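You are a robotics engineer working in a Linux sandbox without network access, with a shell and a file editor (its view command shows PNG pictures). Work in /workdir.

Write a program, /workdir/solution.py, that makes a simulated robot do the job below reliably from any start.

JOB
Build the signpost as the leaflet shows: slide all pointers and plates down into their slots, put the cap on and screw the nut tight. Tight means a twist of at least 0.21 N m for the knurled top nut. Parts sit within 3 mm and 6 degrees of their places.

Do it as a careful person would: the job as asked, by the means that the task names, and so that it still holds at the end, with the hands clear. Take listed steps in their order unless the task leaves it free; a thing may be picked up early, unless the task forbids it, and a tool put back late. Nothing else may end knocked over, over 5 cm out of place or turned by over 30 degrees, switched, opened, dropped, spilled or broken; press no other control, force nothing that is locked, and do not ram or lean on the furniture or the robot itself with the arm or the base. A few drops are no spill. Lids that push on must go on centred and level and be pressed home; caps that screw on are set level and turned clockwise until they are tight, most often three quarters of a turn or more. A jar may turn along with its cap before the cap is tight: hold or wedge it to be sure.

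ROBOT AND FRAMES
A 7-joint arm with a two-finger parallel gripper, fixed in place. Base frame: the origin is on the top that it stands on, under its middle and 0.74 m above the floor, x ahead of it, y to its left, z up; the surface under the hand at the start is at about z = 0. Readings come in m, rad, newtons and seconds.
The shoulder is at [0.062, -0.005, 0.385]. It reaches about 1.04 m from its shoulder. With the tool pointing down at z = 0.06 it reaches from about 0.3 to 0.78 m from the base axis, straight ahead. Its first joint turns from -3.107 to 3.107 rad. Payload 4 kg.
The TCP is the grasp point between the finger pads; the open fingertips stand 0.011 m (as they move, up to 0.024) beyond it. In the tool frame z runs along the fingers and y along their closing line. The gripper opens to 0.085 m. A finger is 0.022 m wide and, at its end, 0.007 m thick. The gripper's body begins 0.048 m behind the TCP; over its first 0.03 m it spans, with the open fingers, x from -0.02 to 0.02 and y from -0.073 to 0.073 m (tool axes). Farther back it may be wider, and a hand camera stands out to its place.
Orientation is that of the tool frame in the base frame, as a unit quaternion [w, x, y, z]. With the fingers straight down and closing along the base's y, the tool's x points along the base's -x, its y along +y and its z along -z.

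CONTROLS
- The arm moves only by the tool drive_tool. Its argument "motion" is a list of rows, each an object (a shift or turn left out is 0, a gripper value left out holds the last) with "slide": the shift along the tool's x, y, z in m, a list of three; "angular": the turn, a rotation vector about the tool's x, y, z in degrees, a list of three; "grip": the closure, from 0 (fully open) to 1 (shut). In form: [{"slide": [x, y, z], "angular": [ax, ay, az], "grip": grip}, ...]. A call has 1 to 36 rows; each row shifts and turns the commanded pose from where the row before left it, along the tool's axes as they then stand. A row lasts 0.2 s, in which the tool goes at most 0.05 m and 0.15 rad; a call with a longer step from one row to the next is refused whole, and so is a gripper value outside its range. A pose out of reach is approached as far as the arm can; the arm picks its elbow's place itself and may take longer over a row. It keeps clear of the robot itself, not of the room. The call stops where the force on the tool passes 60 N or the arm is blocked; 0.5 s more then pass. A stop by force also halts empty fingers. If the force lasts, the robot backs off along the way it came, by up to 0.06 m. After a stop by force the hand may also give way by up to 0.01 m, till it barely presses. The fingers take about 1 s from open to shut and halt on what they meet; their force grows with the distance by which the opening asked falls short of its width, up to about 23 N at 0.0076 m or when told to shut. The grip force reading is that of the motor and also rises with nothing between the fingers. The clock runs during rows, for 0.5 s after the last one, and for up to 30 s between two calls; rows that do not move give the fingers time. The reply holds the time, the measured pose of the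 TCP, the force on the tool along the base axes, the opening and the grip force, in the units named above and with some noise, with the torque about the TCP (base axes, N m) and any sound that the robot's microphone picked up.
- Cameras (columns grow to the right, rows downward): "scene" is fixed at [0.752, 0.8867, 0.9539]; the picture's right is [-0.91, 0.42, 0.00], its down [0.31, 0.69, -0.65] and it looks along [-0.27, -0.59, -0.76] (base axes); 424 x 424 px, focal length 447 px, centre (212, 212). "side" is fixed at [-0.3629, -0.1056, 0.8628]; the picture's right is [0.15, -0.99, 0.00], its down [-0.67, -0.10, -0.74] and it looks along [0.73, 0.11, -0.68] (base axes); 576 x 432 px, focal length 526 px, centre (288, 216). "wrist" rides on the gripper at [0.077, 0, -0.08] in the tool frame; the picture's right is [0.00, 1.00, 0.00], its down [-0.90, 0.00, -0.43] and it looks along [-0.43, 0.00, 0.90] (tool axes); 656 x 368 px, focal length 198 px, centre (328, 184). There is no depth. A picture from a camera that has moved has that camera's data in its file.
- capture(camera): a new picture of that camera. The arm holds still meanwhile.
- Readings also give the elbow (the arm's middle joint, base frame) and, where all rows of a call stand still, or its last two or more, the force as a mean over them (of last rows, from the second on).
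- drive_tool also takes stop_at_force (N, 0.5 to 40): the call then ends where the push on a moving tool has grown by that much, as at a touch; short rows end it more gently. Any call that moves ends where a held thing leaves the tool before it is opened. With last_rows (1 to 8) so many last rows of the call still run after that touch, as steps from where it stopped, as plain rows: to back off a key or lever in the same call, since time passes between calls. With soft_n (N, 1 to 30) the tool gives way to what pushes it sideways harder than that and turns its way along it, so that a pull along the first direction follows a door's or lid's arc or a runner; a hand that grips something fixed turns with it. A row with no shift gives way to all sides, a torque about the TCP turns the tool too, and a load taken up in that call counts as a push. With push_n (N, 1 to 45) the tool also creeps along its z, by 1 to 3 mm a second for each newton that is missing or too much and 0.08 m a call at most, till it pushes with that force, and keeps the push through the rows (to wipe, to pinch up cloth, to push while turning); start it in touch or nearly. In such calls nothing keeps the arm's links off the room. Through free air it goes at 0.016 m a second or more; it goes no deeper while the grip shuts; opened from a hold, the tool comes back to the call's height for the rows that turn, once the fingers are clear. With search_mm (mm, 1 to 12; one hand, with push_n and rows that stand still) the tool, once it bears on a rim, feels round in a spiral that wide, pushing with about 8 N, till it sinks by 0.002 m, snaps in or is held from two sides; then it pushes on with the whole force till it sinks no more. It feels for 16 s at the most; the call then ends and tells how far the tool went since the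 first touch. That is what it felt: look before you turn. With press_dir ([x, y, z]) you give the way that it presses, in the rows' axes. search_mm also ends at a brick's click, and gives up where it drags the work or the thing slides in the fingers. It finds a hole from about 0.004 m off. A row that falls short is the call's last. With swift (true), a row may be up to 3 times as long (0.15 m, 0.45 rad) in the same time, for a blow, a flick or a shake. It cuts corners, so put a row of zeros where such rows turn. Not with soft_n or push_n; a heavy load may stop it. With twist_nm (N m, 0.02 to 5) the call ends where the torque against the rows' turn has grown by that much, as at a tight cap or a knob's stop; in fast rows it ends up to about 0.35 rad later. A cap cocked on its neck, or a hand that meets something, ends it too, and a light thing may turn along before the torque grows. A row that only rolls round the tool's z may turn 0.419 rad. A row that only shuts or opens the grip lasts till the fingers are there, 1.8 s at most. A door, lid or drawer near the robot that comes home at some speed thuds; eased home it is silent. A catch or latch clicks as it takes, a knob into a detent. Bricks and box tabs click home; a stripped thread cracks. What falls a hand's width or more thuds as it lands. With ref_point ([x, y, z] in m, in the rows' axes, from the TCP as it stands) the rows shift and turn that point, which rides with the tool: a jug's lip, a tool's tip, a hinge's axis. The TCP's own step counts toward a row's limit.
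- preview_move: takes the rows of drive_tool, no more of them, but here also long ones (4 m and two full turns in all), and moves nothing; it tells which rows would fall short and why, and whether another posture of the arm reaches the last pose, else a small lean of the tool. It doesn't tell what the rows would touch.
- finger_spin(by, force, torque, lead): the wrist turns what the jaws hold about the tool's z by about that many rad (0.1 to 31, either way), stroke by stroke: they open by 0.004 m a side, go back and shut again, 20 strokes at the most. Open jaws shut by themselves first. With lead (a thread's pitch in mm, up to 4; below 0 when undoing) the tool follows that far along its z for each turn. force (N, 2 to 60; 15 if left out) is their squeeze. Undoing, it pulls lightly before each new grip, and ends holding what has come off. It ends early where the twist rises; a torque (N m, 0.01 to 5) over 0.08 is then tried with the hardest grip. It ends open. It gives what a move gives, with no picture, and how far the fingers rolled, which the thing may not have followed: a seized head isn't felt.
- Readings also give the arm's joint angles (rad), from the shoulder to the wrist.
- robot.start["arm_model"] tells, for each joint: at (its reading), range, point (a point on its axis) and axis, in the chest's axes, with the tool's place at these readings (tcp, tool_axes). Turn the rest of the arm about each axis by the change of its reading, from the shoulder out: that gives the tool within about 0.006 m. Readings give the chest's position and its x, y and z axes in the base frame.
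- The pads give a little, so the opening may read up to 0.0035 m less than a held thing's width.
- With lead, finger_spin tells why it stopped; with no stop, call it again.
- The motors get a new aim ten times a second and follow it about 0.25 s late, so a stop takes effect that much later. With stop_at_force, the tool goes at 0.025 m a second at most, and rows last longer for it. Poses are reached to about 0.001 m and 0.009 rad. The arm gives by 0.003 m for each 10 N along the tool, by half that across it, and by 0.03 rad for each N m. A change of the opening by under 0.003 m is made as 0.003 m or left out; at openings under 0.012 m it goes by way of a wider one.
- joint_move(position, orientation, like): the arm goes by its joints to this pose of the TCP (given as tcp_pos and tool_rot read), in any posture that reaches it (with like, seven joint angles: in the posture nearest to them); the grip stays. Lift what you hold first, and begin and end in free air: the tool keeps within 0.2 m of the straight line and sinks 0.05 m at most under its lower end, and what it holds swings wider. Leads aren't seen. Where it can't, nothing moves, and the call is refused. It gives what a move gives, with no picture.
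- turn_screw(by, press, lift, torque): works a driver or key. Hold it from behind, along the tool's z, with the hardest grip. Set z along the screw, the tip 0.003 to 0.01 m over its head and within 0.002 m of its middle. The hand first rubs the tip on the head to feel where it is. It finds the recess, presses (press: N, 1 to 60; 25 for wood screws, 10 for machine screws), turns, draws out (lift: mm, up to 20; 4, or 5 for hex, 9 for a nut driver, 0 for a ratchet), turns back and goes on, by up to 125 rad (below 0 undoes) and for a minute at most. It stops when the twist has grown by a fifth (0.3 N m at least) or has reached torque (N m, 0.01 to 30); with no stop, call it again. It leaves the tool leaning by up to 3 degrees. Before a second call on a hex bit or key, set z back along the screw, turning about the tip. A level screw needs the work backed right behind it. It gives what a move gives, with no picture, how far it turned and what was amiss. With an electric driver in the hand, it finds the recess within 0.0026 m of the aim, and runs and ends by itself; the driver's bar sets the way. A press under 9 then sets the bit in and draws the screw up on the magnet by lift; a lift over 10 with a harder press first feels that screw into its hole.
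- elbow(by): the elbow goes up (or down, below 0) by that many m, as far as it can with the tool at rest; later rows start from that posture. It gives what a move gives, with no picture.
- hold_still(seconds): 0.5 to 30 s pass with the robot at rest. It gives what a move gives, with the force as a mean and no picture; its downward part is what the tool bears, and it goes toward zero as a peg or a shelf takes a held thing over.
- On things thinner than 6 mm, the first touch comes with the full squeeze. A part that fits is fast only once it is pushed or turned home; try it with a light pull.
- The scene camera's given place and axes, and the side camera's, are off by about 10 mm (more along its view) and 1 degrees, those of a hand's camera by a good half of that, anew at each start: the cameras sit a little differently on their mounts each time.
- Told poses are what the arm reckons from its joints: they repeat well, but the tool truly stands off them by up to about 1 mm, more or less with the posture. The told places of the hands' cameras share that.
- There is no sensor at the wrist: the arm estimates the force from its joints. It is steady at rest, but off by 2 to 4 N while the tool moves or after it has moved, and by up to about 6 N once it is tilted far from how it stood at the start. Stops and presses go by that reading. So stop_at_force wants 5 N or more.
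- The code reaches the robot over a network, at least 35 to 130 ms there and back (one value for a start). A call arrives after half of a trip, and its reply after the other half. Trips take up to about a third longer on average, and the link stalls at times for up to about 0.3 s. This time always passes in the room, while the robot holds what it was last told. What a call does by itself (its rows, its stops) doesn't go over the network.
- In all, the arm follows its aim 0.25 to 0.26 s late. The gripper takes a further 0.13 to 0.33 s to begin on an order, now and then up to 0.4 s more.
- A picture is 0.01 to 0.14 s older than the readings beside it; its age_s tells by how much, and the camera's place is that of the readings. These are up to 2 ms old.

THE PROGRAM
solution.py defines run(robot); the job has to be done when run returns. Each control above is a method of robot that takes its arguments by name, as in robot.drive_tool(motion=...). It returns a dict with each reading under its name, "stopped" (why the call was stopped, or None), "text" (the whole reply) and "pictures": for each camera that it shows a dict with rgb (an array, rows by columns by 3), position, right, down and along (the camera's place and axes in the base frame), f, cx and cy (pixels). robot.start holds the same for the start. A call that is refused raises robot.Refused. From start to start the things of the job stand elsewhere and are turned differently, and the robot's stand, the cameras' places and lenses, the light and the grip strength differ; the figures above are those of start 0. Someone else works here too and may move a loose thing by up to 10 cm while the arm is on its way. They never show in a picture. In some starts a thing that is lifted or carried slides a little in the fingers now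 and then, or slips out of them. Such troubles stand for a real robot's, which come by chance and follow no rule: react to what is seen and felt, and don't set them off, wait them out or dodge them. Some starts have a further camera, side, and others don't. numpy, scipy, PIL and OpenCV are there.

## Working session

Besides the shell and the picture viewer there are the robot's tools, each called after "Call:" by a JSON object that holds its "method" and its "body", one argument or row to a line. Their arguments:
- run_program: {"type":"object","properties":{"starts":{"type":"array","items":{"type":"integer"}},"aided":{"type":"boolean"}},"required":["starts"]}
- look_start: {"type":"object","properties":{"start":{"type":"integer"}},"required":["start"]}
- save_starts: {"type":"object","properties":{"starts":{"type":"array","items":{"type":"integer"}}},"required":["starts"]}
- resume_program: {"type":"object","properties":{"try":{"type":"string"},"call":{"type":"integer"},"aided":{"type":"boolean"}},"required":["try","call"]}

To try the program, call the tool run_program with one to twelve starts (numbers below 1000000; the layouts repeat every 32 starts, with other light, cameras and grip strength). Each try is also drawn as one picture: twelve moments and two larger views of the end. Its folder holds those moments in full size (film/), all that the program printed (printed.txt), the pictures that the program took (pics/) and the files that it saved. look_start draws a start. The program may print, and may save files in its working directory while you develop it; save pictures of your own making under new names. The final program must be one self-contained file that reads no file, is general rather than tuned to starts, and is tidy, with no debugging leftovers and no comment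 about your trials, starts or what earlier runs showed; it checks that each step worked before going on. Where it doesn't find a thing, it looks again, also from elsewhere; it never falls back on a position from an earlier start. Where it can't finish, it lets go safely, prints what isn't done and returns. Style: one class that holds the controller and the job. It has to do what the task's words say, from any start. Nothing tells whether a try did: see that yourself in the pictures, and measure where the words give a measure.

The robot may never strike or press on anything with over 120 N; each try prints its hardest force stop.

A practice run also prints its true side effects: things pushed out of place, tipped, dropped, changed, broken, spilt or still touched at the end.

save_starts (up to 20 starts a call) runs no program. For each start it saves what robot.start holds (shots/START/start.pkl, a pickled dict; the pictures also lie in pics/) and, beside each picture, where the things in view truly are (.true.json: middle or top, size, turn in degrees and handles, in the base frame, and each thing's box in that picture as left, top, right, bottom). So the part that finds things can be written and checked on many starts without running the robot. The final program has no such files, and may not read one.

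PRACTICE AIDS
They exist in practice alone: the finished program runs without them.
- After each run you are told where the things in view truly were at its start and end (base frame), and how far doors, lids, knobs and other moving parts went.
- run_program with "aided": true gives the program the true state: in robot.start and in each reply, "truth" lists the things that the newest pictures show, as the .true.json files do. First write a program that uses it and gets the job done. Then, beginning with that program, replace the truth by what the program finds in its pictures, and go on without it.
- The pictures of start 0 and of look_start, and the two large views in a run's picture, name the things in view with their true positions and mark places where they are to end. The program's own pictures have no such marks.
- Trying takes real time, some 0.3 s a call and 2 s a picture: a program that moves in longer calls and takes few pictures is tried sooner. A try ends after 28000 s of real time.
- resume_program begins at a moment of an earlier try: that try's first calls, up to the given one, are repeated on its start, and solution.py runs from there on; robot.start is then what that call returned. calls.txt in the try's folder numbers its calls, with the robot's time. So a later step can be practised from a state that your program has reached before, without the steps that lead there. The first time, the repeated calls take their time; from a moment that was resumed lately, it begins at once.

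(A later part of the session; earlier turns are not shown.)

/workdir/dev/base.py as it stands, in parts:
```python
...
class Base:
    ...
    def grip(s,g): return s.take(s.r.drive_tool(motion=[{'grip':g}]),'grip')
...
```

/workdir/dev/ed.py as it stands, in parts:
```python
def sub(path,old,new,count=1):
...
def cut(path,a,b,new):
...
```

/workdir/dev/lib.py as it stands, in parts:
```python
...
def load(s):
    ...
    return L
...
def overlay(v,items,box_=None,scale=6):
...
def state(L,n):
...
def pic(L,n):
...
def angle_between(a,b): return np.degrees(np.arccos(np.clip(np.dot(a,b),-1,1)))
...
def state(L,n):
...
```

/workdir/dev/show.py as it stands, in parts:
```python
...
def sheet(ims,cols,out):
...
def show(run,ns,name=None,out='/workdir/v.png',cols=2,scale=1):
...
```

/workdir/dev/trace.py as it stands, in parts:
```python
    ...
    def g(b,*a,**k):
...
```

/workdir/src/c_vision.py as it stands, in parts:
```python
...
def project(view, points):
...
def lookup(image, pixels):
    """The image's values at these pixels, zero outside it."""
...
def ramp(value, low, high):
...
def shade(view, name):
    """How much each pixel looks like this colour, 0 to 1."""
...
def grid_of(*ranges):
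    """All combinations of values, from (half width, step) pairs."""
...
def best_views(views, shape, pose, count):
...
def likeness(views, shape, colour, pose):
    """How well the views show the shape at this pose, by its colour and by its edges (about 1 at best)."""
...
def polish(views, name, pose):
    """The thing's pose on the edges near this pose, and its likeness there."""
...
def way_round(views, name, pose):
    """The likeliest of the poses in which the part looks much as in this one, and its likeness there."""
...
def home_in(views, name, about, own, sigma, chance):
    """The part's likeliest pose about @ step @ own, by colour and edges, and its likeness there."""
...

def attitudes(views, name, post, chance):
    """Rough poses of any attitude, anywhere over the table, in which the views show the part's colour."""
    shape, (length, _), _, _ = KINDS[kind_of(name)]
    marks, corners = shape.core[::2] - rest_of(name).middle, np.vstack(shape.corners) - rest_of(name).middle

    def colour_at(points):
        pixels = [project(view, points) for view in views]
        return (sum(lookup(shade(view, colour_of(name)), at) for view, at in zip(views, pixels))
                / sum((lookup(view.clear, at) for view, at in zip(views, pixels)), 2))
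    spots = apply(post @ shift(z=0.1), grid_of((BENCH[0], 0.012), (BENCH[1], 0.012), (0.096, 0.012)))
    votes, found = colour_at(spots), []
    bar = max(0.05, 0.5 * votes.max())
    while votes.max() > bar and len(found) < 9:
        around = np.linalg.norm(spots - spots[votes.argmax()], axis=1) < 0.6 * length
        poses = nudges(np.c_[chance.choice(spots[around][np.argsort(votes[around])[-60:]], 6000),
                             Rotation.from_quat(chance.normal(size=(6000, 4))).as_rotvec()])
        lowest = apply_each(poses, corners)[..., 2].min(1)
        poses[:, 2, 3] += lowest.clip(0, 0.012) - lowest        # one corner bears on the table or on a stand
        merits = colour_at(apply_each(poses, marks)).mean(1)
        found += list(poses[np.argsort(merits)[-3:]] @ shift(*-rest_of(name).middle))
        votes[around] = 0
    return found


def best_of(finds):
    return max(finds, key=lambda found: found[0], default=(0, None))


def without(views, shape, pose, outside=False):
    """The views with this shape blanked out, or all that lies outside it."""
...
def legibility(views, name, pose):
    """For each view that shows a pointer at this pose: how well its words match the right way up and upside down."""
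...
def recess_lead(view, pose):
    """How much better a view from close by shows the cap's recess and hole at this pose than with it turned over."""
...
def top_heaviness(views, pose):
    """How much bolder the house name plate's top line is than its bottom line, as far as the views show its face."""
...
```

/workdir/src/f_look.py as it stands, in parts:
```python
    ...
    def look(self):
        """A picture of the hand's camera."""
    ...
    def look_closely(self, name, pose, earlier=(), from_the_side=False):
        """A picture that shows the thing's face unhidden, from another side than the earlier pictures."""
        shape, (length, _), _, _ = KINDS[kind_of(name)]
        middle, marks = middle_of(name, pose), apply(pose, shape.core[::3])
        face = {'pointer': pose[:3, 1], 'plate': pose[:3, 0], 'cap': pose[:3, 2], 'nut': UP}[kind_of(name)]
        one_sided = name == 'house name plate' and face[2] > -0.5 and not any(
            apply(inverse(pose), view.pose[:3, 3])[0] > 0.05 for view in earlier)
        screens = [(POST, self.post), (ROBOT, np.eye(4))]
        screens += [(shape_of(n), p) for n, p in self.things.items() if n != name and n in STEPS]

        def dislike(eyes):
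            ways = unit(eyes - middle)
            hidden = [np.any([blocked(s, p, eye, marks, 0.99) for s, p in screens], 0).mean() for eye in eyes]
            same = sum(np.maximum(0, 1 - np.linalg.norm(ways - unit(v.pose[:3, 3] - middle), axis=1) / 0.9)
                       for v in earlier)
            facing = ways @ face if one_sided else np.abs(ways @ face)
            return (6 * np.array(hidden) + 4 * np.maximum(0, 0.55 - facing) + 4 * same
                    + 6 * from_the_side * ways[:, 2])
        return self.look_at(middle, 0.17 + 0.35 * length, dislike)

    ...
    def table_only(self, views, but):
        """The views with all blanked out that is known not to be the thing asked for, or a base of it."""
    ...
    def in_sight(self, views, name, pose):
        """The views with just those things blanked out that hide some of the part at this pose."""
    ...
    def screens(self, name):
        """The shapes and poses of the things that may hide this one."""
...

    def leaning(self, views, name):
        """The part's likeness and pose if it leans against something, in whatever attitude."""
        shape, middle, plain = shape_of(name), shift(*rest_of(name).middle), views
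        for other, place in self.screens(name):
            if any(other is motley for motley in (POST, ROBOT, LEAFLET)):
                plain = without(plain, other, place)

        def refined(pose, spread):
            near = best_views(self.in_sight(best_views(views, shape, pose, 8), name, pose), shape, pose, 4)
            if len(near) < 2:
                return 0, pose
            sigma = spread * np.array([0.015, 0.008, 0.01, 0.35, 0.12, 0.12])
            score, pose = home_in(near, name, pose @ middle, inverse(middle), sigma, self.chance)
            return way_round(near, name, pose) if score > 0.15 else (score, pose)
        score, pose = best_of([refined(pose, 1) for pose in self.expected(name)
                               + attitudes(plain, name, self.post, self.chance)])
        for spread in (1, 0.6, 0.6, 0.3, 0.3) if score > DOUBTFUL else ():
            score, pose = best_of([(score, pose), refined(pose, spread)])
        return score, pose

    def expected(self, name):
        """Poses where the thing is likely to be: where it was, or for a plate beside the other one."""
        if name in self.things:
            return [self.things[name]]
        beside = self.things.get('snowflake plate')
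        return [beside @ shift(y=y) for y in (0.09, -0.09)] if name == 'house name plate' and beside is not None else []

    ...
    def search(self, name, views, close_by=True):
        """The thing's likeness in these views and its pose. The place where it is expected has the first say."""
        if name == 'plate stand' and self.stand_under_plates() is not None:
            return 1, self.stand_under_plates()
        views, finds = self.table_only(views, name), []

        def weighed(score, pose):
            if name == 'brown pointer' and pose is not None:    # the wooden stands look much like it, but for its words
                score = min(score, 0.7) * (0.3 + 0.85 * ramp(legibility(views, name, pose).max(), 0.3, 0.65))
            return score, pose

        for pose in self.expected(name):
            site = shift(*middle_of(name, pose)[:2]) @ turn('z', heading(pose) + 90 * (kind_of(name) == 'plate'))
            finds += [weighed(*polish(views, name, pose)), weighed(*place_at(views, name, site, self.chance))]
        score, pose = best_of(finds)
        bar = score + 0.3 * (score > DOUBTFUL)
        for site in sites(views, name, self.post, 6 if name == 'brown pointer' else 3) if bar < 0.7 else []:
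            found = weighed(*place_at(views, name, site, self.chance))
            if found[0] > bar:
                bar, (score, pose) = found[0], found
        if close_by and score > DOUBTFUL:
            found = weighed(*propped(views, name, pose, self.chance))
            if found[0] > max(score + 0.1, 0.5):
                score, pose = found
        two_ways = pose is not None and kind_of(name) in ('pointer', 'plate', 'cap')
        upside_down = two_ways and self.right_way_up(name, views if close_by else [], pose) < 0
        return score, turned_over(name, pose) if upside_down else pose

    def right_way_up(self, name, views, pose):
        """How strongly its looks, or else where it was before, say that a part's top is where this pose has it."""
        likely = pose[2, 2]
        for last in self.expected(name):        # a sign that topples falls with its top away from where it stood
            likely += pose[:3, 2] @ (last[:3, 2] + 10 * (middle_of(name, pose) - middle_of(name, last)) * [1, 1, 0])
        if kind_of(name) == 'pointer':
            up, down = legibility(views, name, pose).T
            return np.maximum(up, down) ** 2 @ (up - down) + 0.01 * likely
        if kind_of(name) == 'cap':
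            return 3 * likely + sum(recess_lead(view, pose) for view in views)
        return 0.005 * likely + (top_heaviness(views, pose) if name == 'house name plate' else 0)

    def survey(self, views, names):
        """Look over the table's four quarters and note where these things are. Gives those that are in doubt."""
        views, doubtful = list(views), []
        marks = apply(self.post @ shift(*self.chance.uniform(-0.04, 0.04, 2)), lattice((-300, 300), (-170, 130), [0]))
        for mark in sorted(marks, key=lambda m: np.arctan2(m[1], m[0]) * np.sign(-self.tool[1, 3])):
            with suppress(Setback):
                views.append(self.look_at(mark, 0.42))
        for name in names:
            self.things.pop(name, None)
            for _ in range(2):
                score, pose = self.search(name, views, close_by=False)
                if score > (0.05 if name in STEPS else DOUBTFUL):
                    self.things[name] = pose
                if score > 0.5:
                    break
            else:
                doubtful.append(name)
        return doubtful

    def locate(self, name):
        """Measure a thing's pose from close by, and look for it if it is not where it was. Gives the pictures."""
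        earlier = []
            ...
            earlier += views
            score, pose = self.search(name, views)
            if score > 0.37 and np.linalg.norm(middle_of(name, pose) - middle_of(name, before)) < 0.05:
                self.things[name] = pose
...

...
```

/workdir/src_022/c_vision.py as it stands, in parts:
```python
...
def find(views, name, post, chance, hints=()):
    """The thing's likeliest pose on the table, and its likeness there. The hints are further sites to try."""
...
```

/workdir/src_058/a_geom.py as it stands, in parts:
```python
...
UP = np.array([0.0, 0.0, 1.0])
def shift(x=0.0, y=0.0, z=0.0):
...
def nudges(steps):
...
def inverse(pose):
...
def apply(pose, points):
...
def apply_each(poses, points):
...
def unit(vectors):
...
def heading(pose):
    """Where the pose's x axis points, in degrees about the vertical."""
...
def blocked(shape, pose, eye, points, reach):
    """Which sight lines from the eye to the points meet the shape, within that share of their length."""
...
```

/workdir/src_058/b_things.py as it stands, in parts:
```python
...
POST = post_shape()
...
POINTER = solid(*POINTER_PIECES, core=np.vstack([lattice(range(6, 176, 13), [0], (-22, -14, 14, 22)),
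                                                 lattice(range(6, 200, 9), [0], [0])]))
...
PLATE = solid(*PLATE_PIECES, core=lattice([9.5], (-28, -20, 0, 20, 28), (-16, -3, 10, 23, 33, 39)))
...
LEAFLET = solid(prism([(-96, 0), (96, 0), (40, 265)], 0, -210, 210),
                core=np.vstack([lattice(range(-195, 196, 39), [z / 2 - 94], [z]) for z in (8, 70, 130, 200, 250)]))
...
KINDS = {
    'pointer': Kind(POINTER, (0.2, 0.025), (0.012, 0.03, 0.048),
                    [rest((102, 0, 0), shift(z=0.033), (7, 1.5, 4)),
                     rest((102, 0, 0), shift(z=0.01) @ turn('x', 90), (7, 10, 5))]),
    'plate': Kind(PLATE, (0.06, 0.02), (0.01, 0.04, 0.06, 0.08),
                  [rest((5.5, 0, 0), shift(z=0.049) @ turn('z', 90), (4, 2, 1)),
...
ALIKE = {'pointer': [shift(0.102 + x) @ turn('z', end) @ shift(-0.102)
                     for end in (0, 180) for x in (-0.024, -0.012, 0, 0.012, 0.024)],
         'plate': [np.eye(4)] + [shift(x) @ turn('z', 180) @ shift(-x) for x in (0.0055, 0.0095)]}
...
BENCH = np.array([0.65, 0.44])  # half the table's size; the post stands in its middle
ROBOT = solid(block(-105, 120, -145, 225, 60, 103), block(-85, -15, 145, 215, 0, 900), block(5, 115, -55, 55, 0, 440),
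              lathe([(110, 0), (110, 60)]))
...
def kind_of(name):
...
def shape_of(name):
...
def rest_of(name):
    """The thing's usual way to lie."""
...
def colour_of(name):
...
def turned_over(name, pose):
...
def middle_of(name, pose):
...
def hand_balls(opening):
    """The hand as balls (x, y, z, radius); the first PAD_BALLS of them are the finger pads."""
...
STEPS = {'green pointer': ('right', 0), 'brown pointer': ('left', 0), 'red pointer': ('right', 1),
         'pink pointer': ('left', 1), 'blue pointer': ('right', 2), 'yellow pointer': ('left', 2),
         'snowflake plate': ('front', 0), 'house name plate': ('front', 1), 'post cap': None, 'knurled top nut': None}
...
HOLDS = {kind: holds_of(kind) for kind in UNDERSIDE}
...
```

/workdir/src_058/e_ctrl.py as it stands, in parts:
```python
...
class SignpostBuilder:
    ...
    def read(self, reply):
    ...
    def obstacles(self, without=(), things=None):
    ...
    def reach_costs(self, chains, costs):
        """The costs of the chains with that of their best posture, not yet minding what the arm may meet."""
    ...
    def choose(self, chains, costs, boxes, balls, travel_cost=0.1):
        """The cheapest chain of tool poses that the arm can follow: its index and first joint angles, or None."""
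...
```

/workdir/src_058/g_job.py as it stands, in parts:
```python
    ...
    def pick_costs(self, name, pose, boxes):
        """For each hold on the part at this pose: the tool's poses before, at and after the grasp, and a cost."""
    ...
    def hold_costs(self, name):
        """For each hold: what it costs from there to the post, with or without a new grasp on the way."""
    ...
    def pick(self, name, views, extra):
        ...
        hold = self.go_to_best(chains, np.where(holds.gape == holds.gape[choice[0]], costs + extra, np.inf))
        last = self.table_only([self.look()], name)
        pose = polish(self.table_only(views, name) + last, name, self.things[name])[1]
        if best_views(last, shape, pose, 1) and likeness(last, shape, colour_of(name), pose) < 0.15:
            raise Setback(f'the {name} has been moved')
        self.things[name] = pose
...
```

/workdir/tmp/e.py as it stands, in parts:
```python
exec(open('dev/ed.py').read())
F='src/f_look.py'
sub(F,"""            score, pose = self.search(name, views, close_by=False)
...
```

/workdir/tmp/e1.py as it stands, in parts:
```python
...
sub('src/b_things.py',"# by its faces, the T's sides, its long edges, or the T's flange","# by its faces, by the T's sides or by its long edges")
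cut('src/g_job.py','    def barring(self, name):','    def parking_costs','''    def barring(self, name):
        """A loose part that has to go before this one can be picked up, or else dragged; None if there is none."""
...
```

View /workdir/v.png

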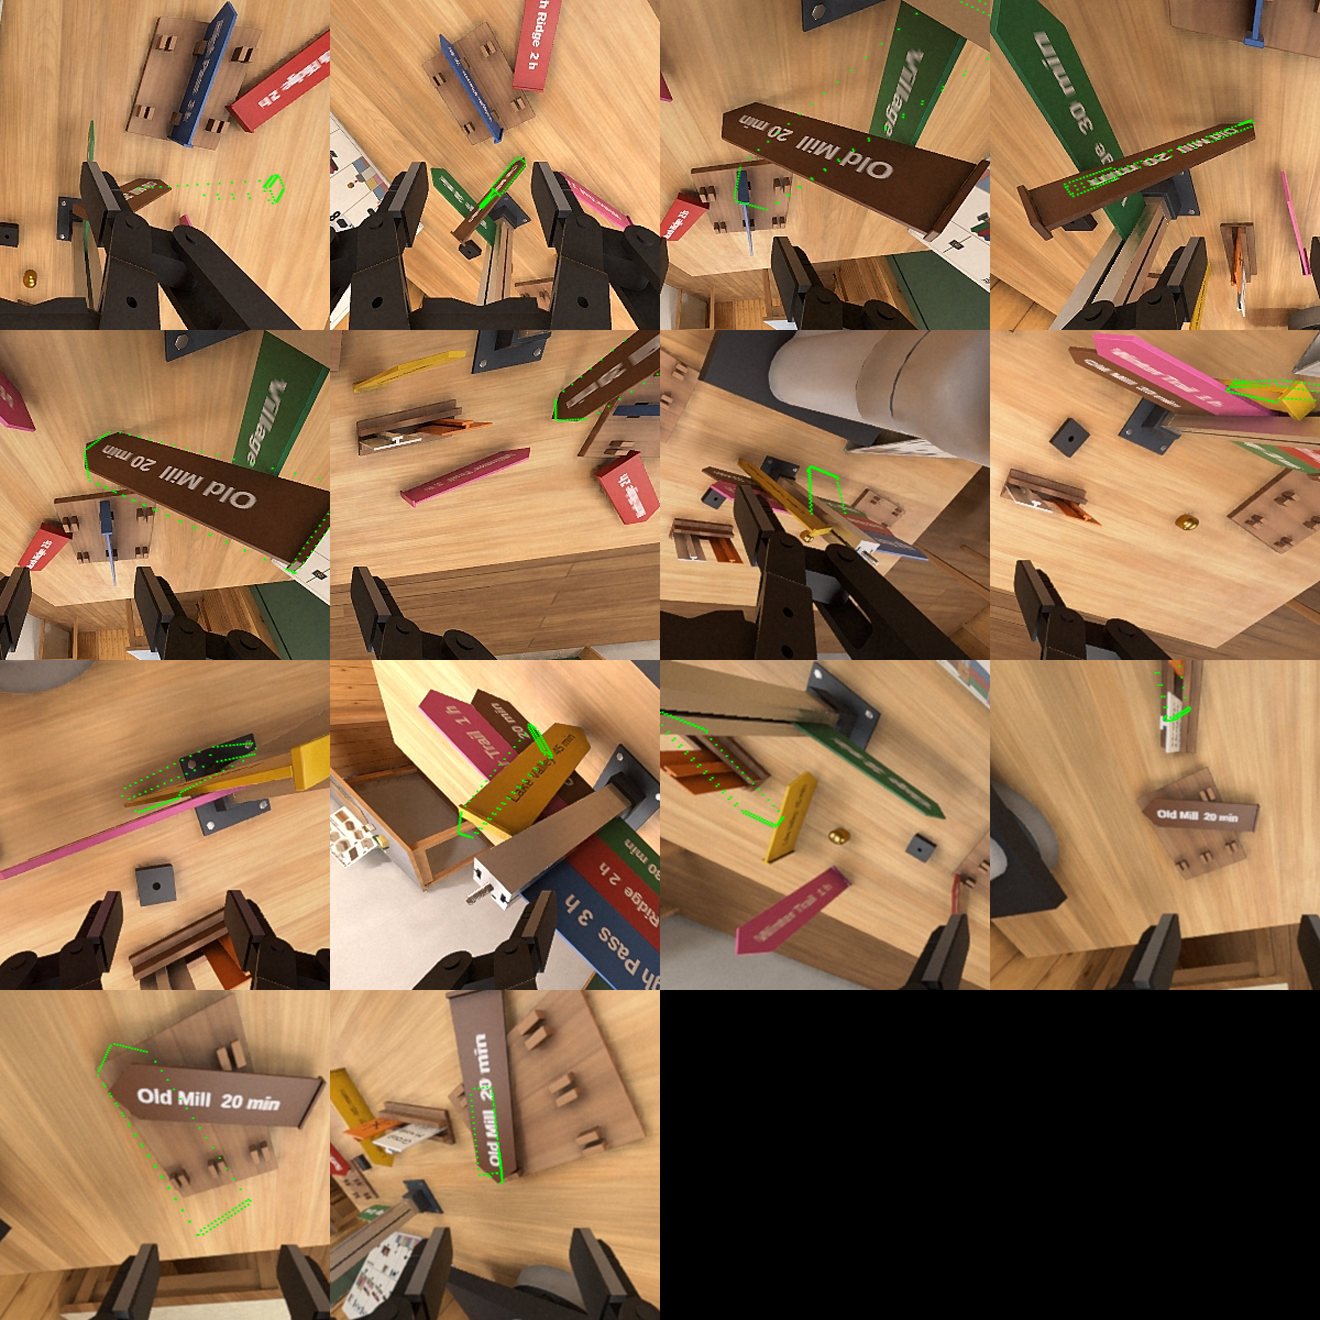

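```bash
cd /workdir && python - <<'E'
exec(open('dev/ed.py').read())
cut('src/c_vision.py',"def attitudes(views, name, post, chance):","def best_of(finds):",'''def attitudes(views, signs, name, post, chance):
    """Rough poses of any attitude, anywhere over the table, in which a flat part covers its colour best in the views.
    signs are pictures of how much each pixel speaks for the part (1) or against it (-1)."""
    shape, (length, _), _, _ = KINDS[kind_of(name)]
    middle = rest_of(name).middle
    marks, corners = shape.core - middle, np.vstack(shape.corners) - middle

    def merit(poses):
        points, face, total = apply_each(poses, marks), poses[:, :3, int(shape is POINTER)], 0
        for view, sign in zip(views, signs):
            facing = np.abs((face * unit(poses[:, :3, 3] - view.pose[:3, 3])).sum(1))
            total += (facing + 0.15) * lookup(sign, project(view, points)).mean(1)
        return total
    spots = apply(post @ shift(z=0.1), grid_of((BENCH[0], 0.012), (BENCH[1], 0.012), (0.096, 0.012)))
    votes, found = sum(lookup(sign, project(view, spots)) for view, sign in zip(views, signs)), []
    bar = max(1.2, 0.6 * votes.max())
    while votes.max() > bar and len(found) < 6:
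        around = np.linalg.norm(spots - spots[votes.argmax()], axis=1) < 0.6 * length
        for _ in range(2):
            poses = nudges(np.c_[chance.choice(spots[around & (votes > bar)], 40), np.zeros((40, 3))])
            for spread in 0.7 ** np.arange(12):
                steps = spread * chance.normal(size=(2000, 6)) * [0.04, 0.04, 0.04, 2, 1.2, 1.2]
                poses = np.vstack([poses, np.repeat(poses, 50, axis=0) @ nudges(steps)])
                lowest = apply_each(poses, corners)[..., 2].min(1)
                poses[:, 2, 3] += lowest.clip(0, 0.03) - lowest     # one corner bears on the table or on a stand
                poses = poses[np.argsort(merit(poses))[-40:]]
            found.append(poses[-1] @ shift(*-middle))
        votes[around] = 0
    return found


''')
cut('src/f_look.py',"    def leaning(self, views, name):","    def expected(self, name):",'''    def leaning(self, views, name):
        """The part's likeness and pose if it leans against something, in whatever attitude."""
        shape, middle, plain, bare = shape_of(name), shift(*rest_of(name).middle), views, views
        for other, place in self.screens(name):
            bare = without(bare, other, place)
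            if any(other is motley for motley in (POST, ROBOT, LEAFLET)):
                plain = without(plain, other, place)
        coloured = [np.minimum(2.5 * shade(view, colour_of(name)), 1) for view in plain]
        signs = [like - (1 - like) * view.clear for like, view in zip(coloured, bare)]
        finds = []
        for pose in self.expected(name) + attitudes(views, signs, name, self.post, self.chance):
            near = best_views(self.in_sight(best_views(views, shape, pose, 8), name, pose), shape, pose, 4)
            if len(near) > 1:
                sigma = [0.006, 0.003, 0.004, 0.15, 0.04, 0.04]
                homed = home_in(near, name, pose @ middle, inverse(middle), sigma, self.chance)[1]
                finds += [way_round(near, name, pose), way_round(near, name, homed)]
        return best_of(finds)

''')
E
sed -i 's/(38,45)/(38,52)/' tmp/s3.py; OMP_NUM_THREADS=1 python tmp/s3.py
```

```text
061_start134 [18, 21, 24, 26] 3.6s   0.69 [-1.  1.  0.] yaw -93 -92.0 tilt 133 47 [0.59 0.74]
061_start134 [18, 21, 24, 26] 2.7s   0.69 [-1.  1.  0.] yaw -93 -92.0 tilt 133 47 [0.59 0.74]
061_start134 [18, 21, 24, 26] 3.5s   0.69 [-1.  1.  0.] yaw -93 -92.0 tilt 133 47 [0.59 0.74]
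061_start134 [38, 41] 3.2s   0.69 [-1.  1. -0.] yaw -92 -92.0 tilt 133 47 [0.52 0.77]
061_start134 [38, 41] 3.1s   0.69 [-1.  1. -0.] yaw -92 -92.0 tilt 133 47 [0.52 0.77]
061_start134 [38, 41] 3.3s   0.69 [-1.  1. -0.] yaw -92 -92.0 tilt 47 47 [0.77 0.52]
061_start134 [38, 41, 46, 51, 55, 57] 5.1s   0.71 [-1.  1. -0.] yaw -92 -92.0 tilt 133 47 [0.52 0.77]
061_start134 [38, 41, 46, 51, 55, 57] 5.5s   0.71 [-1.  1. -0.] yaw -92 -92.0 tilt 133 47 [0.52 0.77]
061_start134 [38, 41, 46, 51, 55, 57] 5.7s   0.71 [-1.  1. -0.] yaw -92 -92.0 tilt 47 47 [0.77 0.52]
none
none
none
062_start140 [42, 47] 2.3s   0.69 [ 2.  3. -2.] yaw -111 -109.0 tilt 105 72 [0.52 0.7 ]
062_start140 [42, 47] 2.2s   0.74 [ 1.  1. -1.] yaw -110 -109.0 tilt 108 72 [0.54 0.76]
062_start140 [42, 47] 2.5s   0.78 [ 1.  1. -1.] yaw -110 -109.0 tilt 72 72 [0.76 0.54]
none
none
062_start140 [74, 79] 1.2s   0.46 [ 37. -21. -15.] yaw -175 -109.0 tilt 77 72 [0.27 0.31]
063_start141 [26, 28, 30, 32] 4.1s   0.37 [ -4. 165.  -4.] yaw -109 165.0 tilt 140 79 [0.38 0.43]
063_start141 [26, 28, 30, 32] 3.5s   0.37 [ 10. 208.  -3.] yaw 72 165.0 tilt 137 79 [0.42 0.31]
063_start141 [26, 28, 30, 32] 4.2s   0.34 [ -1. 166.  -8.] yaw -109 165.0 tilt 52 79 [0.41 0.34]
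none
none
063_start141 [46, 49] 1.7s   0.18 [-26.  73.   4.] yaw 51 165.0 tilt 77 79 [0.17 0.28]
```

```bash
cd /workdir && cat runs/05[2-6]*/notes.txt runs/033*/notes.txt | grep "locate .* pointer" | python -c "
import sys,re
import numpy as np
R=[]
for l in sys.stdin:
    t=l.split(); 
    try: s=float(t[-2]); g=max(map(float,t[-1].split('/')))
    except: continue
    R.append((g,s,l.strip()))
R.sort(); print(len(R)); print(np.percentile([r[0] for r in R],[1,5,25,50]),np.percentile([r[1] for r in R],[1,5,25,50]))
for r in R[:14]: print(r[2])
print()
for r in sorted(R,key=lambda r:r[1])[:10]: print(r[2])
"; cat runs/05[2-6]*/notes.txt runs/033*/notes.txt | grep "locate .* plate" | awk '{print $NF}' | sort -n | head -12 | tr '\n' ' '
```

```text
373
[0.45  0.646 0.72  0.75 ] [0.4872 0.586  0.72   0.78  ]
[1672|2483] 851 locate yellow pointer d[0 0 0] yaw0 tilt90/90 0.69 0.44/0.37
[ 148| 383] 46 locate green pointer d[1 0 0] yaw0 tilt1/0 0.74 0.44/0.43
[1646|2456] 838 locate yellow pointer d[0 0 0] yaw0 tilt90/90 0.69 0.45/0.38
[1700|2512] 864 locate yellow pointer d[0 0 0] yaw0 tilt90/90 0.7 0.45/0.39
[ 181| 465] 63 locate green pointer d[-2 -1  0] yaw0 tilt1/0 0.79 0.45/0.41
[1619|2427] 825 locate yellow pointer d[0 0 0] yaw0 tilt90/90 0.69 0.46/0.38
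[ 196| 437] 71 locate green pointer d[-1  0  0] yaw1 tilt1/0 0.78 0.46/0.43
[1736|2557] 879 locate yellow pointer d[4 1 2] yaw-1 tilt90/90 0.64 0.45/0.48
[1588|2395] 812 locate yellow pointer d[0 0 0] yaw0 tilt90/90 0.69 0.39/0.48
[1563|2368] 800 locate yellow pointer d[0 0 0] yaw0 tilt89/90 0.69 0.49/0.41
[ 267| 691] 115 locate yellow pointer d[0 0 0] yaw-0 tilt3/3 0.86 0.49/0.45
[ 401| 777] 198 locate blue pointer d[3 0 1] yaw0 tilt1/0 0.48 0.50/0.44
[ 139| 483] 50 locate green pointer d[ 1  0 -1] yaw0 tilt0/0 0.72 0.51/0.40
[ 135| 365] 43 locate yellow pointer d[-1 -1 -2] yaw-0 tilt1/0 0.88 0.54/0.41

[ 346| 679] 152 locate brown pointer d[-1  0  0] yaw1 tilt90/90 0.42 0.80/0.58
[ 300| 602] 129 locate pink pointer d[ 0 -1  0] yaw0 tilt0/0 0.45 0.75/0.38
[ 602|1284] 239 locate brown pointer d[ 1  1 -1] yaw-0 tilt88/86 0.47 0.78/0.54
[ 401| 777] 198 locate blue pointer d[3 0 1] yaw0 tilt1/0 0.48 0.50/0.44
[ 547|1178] 220 locate brown pointer d[ 1  0 -1] yaw-1 tilt90/90 0.49 0.78/0.54
[ 188| 467] 74 locate brown pointer d[ 0  1 -3] yaw-0 tilt4/0 0.5 0.76/0.66
[ 455| 999] 183 locate brown pointer d[ 1  0 -1] yaw1 tilt89/90 0.51 0.79/0.56
[ 354| 719] 158 locate brown pointer d[-1  0  3] yaw-1 tilt85/83 0.55 0.70/0.49
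[ 369| 749] 167 locate brown pointer d[0 1 3] yaw-1 tilt83/83 0.55 0.50/0.73
[ 375| 300] 169 locate brown pointer d[0 0 3] yaw-0 tilt82/83 0.55 0.73/0.51
0.41 0.5 0.52 0.52 0.52 0.53 0.53 0.53 0.54 0.54 0.54 0.54 
```

```bash
cd /workdir && python - <<'E'
exec(open('dev/ed.py').read())
sub('src/c_vision.py',"bar = max(1.2, 0.6 * votes.max())","bar = max(0.9, 0.6 * votes.max())")
cut('src/f_look.py',"    def leaning(self, views, name):","    def expected(self, name):",'''    def leaning(self, views, name, so_far):
        """Where the find so far is weak, try whether a flat part leans against something, in whatever attitude.
        Gives the better find."""
        if so_far[0] > 0.55 or kind_of(name) not in ALIKE:
            return so_far
        shape, middle, plain, bare = shape_of(name), shift(*rest_of(name).middle), views, views
        for other, place in self.screens(name):
            bare = without(bare, other, place)
            if any(other is motley for motley in (POST, ROBOT, LEAFLET)):
                plain = without(plain, other, place)
        coloured = [np.minimum(2.5 * shade(view, colour_of(name)), 1) for view in plain]
        signs = [like - (1 - like) * view.clear for like, view in zip(coloured, bare)]
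        bar, best = max(so_far[0] + 0.1, 0.5), so_far
        for rough in self.expected(name) + attitudes(views, signs, name, self.post, self.chance):
            near = best_views(self.in_sight(best_views(views, shape, rough, 8), name, rough), shape, rough, 4)
            if len(near) > 1:
                sigma = [0.006, 0.003, 0.004, 0.15, 0.04, 0.04]
                homed = home_in(near, name, rough @ middle, inverse(middle), sigma, self.chance)[1]
                score, pose = best_of([way_round(near, name, rough), way_round(near, name, homed)])
                if score > bar and (shape is PLATE or legibility(near, name, pose).max() > 0.45):
                    bar, best = score, (score, self.right_way_up(name, near, pose))
        return best

''')
sub('src/f_look.py',"""        two_ways = pose is not None and kind_of(name) in ('pointer', 'plate', 'cap')
        upside_down = two_ways and self.right_way_up(name, views if close_by else [], pose) < 0
        return score, turned_over(name, pose) if upside_down else pose
""","""        two_ways = pose is not None and kind_of(name) in ('pointer', 'plate', 'cap')
        return score, self.right_way_up(name, views if close_by else [], pose) if two_ways else pose
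""")
cut('src/f_look.py',"    def right_way_up(self, name, views, pose):","    def survey(self, views, names):",'''    def right_way_up(self, name, views, pose):
        """The part's pose, turned over if its looks, or else where it was before, say that its top is the other way."""
        likely = pose[2, 2]
        for last in self.expected(name):        # a sign that topples falls with its top away from where it stood
            likely += pose[:3, 2] @ (last[:3, 2] + 10 * (middle_of(name, pose) - middle_of(name, last)) * [1, 1, 0])
        if kind_of(name) == 'pointer':
            up, down = legibility(views, name, pose).T
            lead = np.maximum(up, down) ** 2 @ (up - down) + 0.01 * likely
        elif kind_of(name) == 'cap':
            lead = 3 * likely + sum(recess_lead(view, pose) for view in views)
        else:
            lead = 0.005 * likely + (top_heaviness(views, pose) if name == 'house name plate' else 0)
        return pose if lead >= 0 else turned_over(name, pose)

''')
sub('src/f_look.py',"score, pose = self.search(name, views, close_by=False)","score, pose = self.leaning(views, name, self.search(name, views, close_by=False))")
sub('src/f_look.py',"""            score, pose = self.search(name, views)
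            if score > 0.37 and""","""            score, pose = self.leaning(earlier[-6:], name, self.search(name, views))
            if score > 0.37 and""")
sub('src/f_look.py',"""                score = min(score, 0.7) * (0.3 + 0.85 * ramp(legibility(views, name, pose).max(), 0.3, 0.65))
""","""                legible = legibility(views, name, pose).max()
                score = min(score + 0.15 * ramp(legible, 0.6, 0.75), 0.7) * (0.3 + 0.85 * ramp(legible, 0.3, 0.65))
""")
sub('src/f_look.py',"""        screens = [(POST, self.post), (ROBOT, np.eye(4))]
        screens += [(shape_of(n), p) for n, p in self.things.items() if n != name and n in STEPS]

        def dislike(eyes):
            ways = unit(eyes - middle)
            hidden = [np.any([blocked(s, p, eye, marks, 0.99) for s, p in screens], 0).mean() for eye in eyes]
""","""        screens = self.screens(name)

        def dislike(eyes):
            ways = unit(eyes - middle)
            hidden = [np.any([blocked(s, p, eye, marks, 0.99) for s, p in screens], 0).mean() for eye in eyes]
""")
sub('src/g_job.py',"""        last = self.table_only([self.look()], name)
        pose = polish(self.table_only(views, name) + last, name, self.things[name])[1]
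        if best_views(last, shape, pose, 1) and likeness(last, shape, colour_of(name), pose) < 0.15:
""","""        views = self.in_sight(views + [self.look()], name, self.things[name])
        pose = polish(views, name, self.things[name])[1]
        if best_views(views[-1:], shape, pose, 1) and likeness(views[-1:], shape, colour_of(name), pose) < 0.15:
""")
E
cat > tmp/s4.py <<'E'
exec(open('/workdir/dev/show.py').read())
def hs(kind,h):
    H=HOLDS[kind]; g=H.grip[h]; z=-g[:3,2]
    return '(x%.0f z%.0f l%.0f w%.0f)'%(g[0,3]*1000,g[2,3]*1000,np.degrees(np.arctan2(z[0],np.hypot(z[1],z[2]))),H.width[h]*1000)
def test(run,name,n,ns):
    L=load('/workdir/runs/'+run); b=state(L,n); L['mount']=b.mount; b.things.pop(name,None)
    ns=[p['n'] for p in L['views'] if p['cam']=='wrist' and ns[0]<=p['n']<=ns[1]]
    V=[pic(L,k) for k in ns]; c=np.array(L['truth'][name]['centre'])
    t0=time.time(); s0=b.search(name,V); s,P=b.leaning(V,name,s0)
    print(run,ns,'%.1fs'%(time.time()-t0),'  %.2f %.2f'%(s0[0],s),((apply(P,[.1025,0,0])-c)*1000).round(),'yaw',round(heading(P)),L['truth'][name]['yaw'],'tilt',round(angle_between(P[:3,2],UP)),L['truth'][name]['tilt'])
    b.things[name]=P; pickle.dump(P,open(f'tmp/pose_{run}.pkl','wb'))
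    ch,co=b.pick_costs(name,P,b.obstacles([name])); ex=b.hold_costs(name)[0]; r=b.reach_costs(ch,co+ex)
    print('  free',np.isfinite(co).sum(),'settable',np.isfinite(co+ex).sum(),'reach',np.isfinite(r).sum(),[hs('pointer',k)+'%.1f'%r[k] for k in np.argsort(r)[:3]], b.choose(ch,co+ex,b.obstacles(),hand_balls(.05)))
test('061_start134','brown pointer',57,(36,42))
test('062_start140','yellow pointer',69,(70,79))
test('062_start140','yellow pointer',69,(38,52))
test('063_start141','brown pointer',57,(45,49))
E
OMP_NUM_THREADS=1 python tmp/s4.py
```

```text
061_start134 [38, 41] 6.4s   0.15 0.15 [ 50.  10. -62.] yaw -127 -92.0 tilt 88 47
  free 0 settable 0 reach 0 ['(x32 z19 l-70 w4)inf', '(x32 z19 l-70 w4)inf', '(x32 z25 l-70 w4)inf'] None
062_start140 [74, 79] 1.2s   0.58 0.58 [ 304. -185.  -79.] yaw 153 -109.0 tilt 79 72
  free 201 settable 201 reach 177 ['(x115 z0 l-0 w55)7.8', '(x95 z0 l-0 w55)7.8', '(x115 z0 l-0 w55)8.0'] (np.int64(1337), array([-0.62663594,  0.95683092, -0.43454221,  1.6657207 ,  0.32160942,  0.55948752,  2.77308153]))
062_start140 [42, 47] 3.6s   0.32 0.77 [ 1.  1. -1.] yaw -110 -109.0 tilt 72 72
  free 26 settable 22 reach 20 ['(x-4 z17 l-80 w14)7.5', '(x-4 z18 l-70 w14)7.7', '(x-1 z21 l-30 w14)7.7'] (np.int64(998), array([ 0.05199362,  0.13136383,  0.00206054,  2.36761043, -0.31213558,  0.77181074,  1.74396754]))
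063_start141 [46, 49] 2.6s   0.17 0.17 [-49. 662. -11.] yaw -87 165.0 tilt 96 79
  free 22 settable 22 reach 22 ['(x175 z0 l-0 w55)8.9', '(x175 z0 l-0 w55)8.9', '(x175 z0 l-0 w55)9.1'] (np.int64(1448), array([ 1.14710546,  1.13822226, -0.00003209,  1.01390275,  0.15502988,  1.01041846,  0.40470702]))
```

```bash
cd /workdir && python - <<'E'
exec(open('dev/ed.py').read())
cut('src/f_look.py',"        def weighed(score, pose):","        for pose in self.expected(name):\n            site",'''        def weighed(score, pose):
            if kind_of(name) != 'pointer' or pose is None:
                return score, pose
            legible = legibility(views, name, pose).max()
            if name != 'brown pointer':
                return score * (1 - 0.5 * close_by * ramp(legible, 0.4, 0.2)), pose
            score = min(score + 0.15 * ramp(legible, 0.6, 0.75), 0.7)   # the wooden stands look like it, but for words
            return score * (0.3 + 0.85 * ramp(legible, 0.3, 0.65)), pose

''')
E
cat > tmp/s5.py <<'E'
exec(open('/workdir/dev/show.py').read())
def test(run,name,n,ns,reps=6):
    L=load('/workdir/runs/'+run); b=state(L,n); L['mount']=b.mount; b.things.pop(name,None)
    ns=[p['n'] for p in L['views'] if p['cam']=='wrist' and ns[0]<=p['n']<=ns[1]]
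    V=[pic(L,k) for k in ns]; c=np.array(L['truth'][name]['centre']); out=[]; t0=time.time()
    for rep in range(reps):
        s,P=b.leaning(V,name,(0,None)); out.append('-' if P is None else '%.2f/%d'%(s,np.linalg.norm(apply(P,[.1025,0,0])-c)*1000))
    print(run,ns,'%.1fs'%((time.time()-t0)/reps),*out,flush=True)
test('061_start134','brown pointer',57,(36,42))
test('061_start134','brown pointer',57,(17,26))
test('061_start134','brown pointer',57,(58,64))
test('062_start140','yellow pointer',69,(70,79))
test('062_start140','yellow pointer',69,(38,52))
test('062_start140','yellow pointer',69,(53,69))
E
OMP_NUM_THREADS=1 python tmp/s5.py
```

```text
061_start134 [38, 41] 4.0s 0.69/1 0.69/1 0.69/1 - 0.69/1 0.69/1
061_start134 [18, 21, 24, 26] 4.0s 0.69/1 0.69/1 0.69/1 0.69/1 0.69/1 0.69/1
061_start134 [59, 63] 1.4s - - 0.66/0 - - -
062_start140 [74, 79] 1.0s - - - - - -
062_start140 [42, 47] 2.9s 0.69/4 0.74/1 0.78/1 0.78/1 0.71/3 0.78/1
062_start140 [53, 58, 62, 64, 67, 69] 2.6s - - - - - -
```

```bash
cd /workdir && cat > tmp/s6.py <<'E'
exec(open('/workdir/dev/show.py').read())
ims=[]
_att=attitudes
def attitudes(views,signs,name,post,chance):
    R=_att(views,signs,name,post,chance)
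    for P in R: print('  rough',((apply(P,[.1025,0,0])-c)*1000).round(),round(heading(P)),round(angle_between(P[:3,0],UP)))
    for v,s in zip(views,signs):
        u=np.clip(project(v,c).astype(int),110,[546,258]); bx=(u[0]-110,u[1]-110,u[0]+110,u[1]+110)
        ims.append(overlay(v,[(POINTER,P) for P in R[:2]],bx,1)); ims.append(cv2.cvtColor((127+127*s[bx[1]:bx[3],bx[0]:bx[2]]).astype(np.uint8),cv2.COLOR_GRAY2BGR))
    return R
def test(run,name,n,ns):
    global c
    L=load('/workdir/runs/'+run); b=state(L,n); L['mount']=b.mount; b.things.pop(name,None)
    ns=[p['n'] for p in L['views'] if p['cam']=='wrist' and ns[0]<=p['n']<=ns[1]]
    V=[pic(L,k) for k in ns]; c=np.array(L['truth'][name]['centre']); print(run,b.leaning(V,name,(0,None))[0])
test('062_start140','yellow pointer',69,(53,69))
test('062_start140','yellow pointer',69,(70,79))
test('061_start134','brown pointer',57,(58,64))
sheet(ims,6,'v.png')
E
OMP_NUM_THREADS=1 python tmp/s6.py
```

```text
  rough [46.  1. -1.] 25 37
  rough [47.  1.  3.] 29 37
  rough [141. 190.   2.] 82 39
  rough [153. 175.  -2.] 99 38
062_start140 0
  rough [ 54. -27.  -1.] -8 45
  rough [ 37. -25. -18.] 174 136
  rough [ 37. -24. -18.] 173 137
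  rough [ 53. -26.  -0.] -9 44
062_start140 0
  rough [-287.  122.  -13.] 177 120
  rough [-289.   92.   12.] -42 50
  rough [-258.  -38.  -68.] -177 93
  rough [-246.  -38.  -66.] 2 91
  rough [-241.  -38.  -68.] 3 90
  rough [-238.  -37.  -66.] 3 88
061_start134 0
```

View /workdir/v.png

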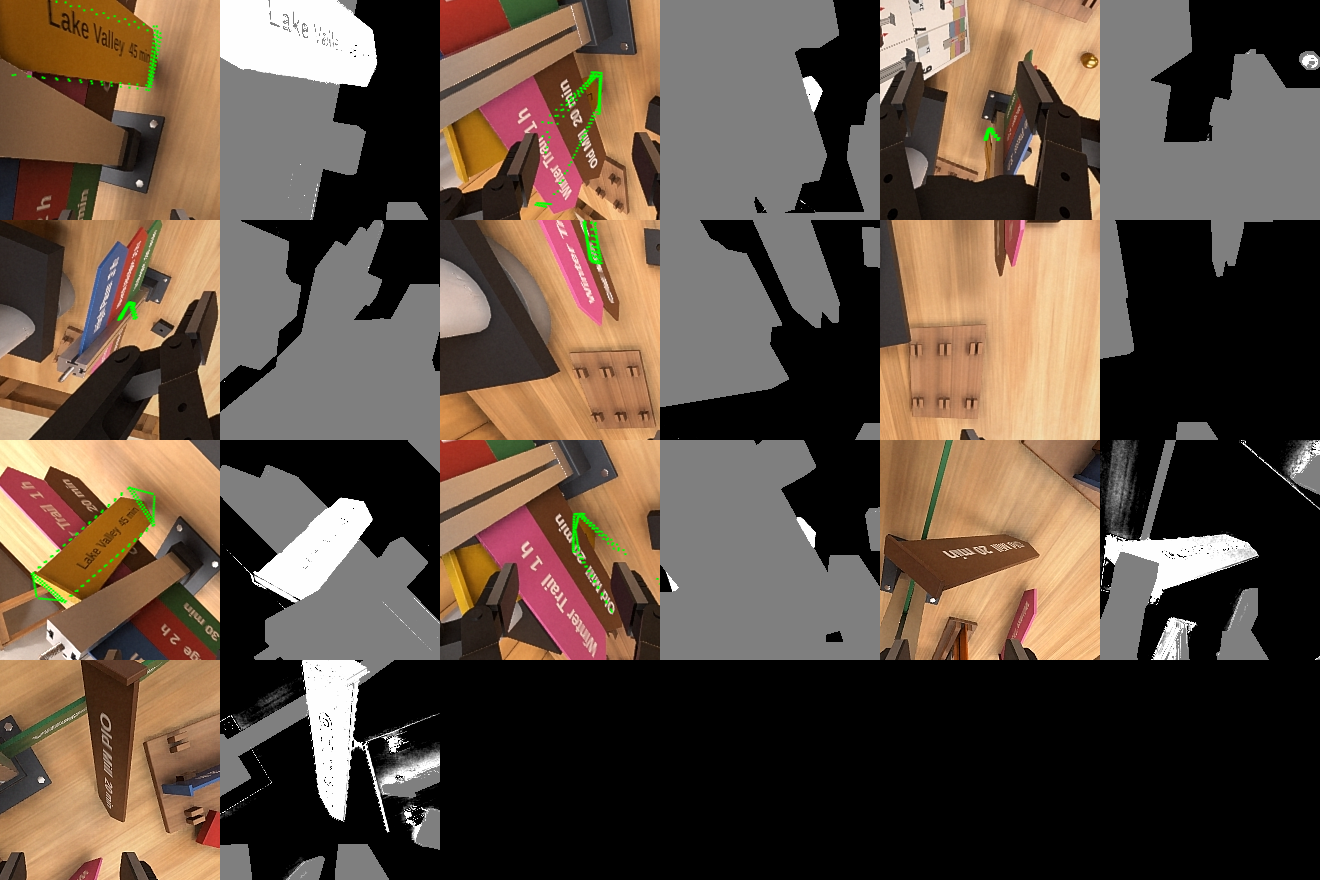

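```bash
cd /workdir && ls && wc -l src/*.py && ls runs | tail -8 && cat mk.sh && cat dev/mkres2.py && cat tmp/r2.py
```

```text
__pycache__
dev
mk.sh
nt.sh
pics
runs
sb.sh
shots
solution.py
src
src_022
src_023
src_029
src_030
src_030pre
src_033
src_034
src_052
src_056
src_058
start0
tmp
tools.py
v.png
   141 src/a_geom.py
   284 src/b_things.py
   561 src/c_vision.py
   136 src/d_arm.py
   264 src/e_ctrl.py
   306 src/f_look.py
   481 src/g_job.py
  2173 total
059_start139
059_start140
059_start141
059_start142
059_start144
061_start134
062_start140
063_start141
#!/bin/sh
cd /workdir; cat src/*.py dev/debug.py dev/trace.py "$@" > solution.py; python -m py_compile solution.py
import sys,pickle,base64,glob
S=pickle.load(open(f'/workdir/shots/{sys.argv[1]}/start.pkl','rb')); S={k:v for k,v in S.items() if k not in('pictures','truth')}
src=''.join(open(f).read() for f in sorted(glob.glob('/workdir/src/*.py')))+open('/workdir/dev/debug.py').read()+open('/workdir/dev/trace.py').read()
src+='\nimport base64\nSTART=pickle.loads(base64.b64decode(%r))\n'%base64.b64encode(pickle.dumps(S))
src+='''
def resumed(robot,count):
    robot.start={**START,**robot.start}
    b=SignpostBuilder(Spy(robot)); b.drive([shift(z=max(0,.3-b.tool[2,3]))@b.aim],stop_at_force=15); b.set_fingers(.06)
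    b.room=[TABLE]
    views=b.find_post(); b.done=list(STEPS)[:count]; b.things=b.with_sign(b.done)
    b.survey(views,[n for n in SURVEY_ORDER if n not in b.done]); b.refine_post(views); b.things=b.with_sign(b.done)
    return b
'''
open('/workdir/solution.py','w').write(src+open(sys.argv[2]).read())
def run(robot):
    b=resumed(robot,COUNT)
    try:
        name=list(STEPS)[COUNT]
        c=np.array(WHERE); vs=[]
        b.things[name]=shift(*c[:2])@turn('z',YAW)@rest_of(name).pose
        for k in range(2):
            with suppress(Setback): b.locate(name)
    except Exception: note(traceback.format_exc())
    finally: finish(b)
```

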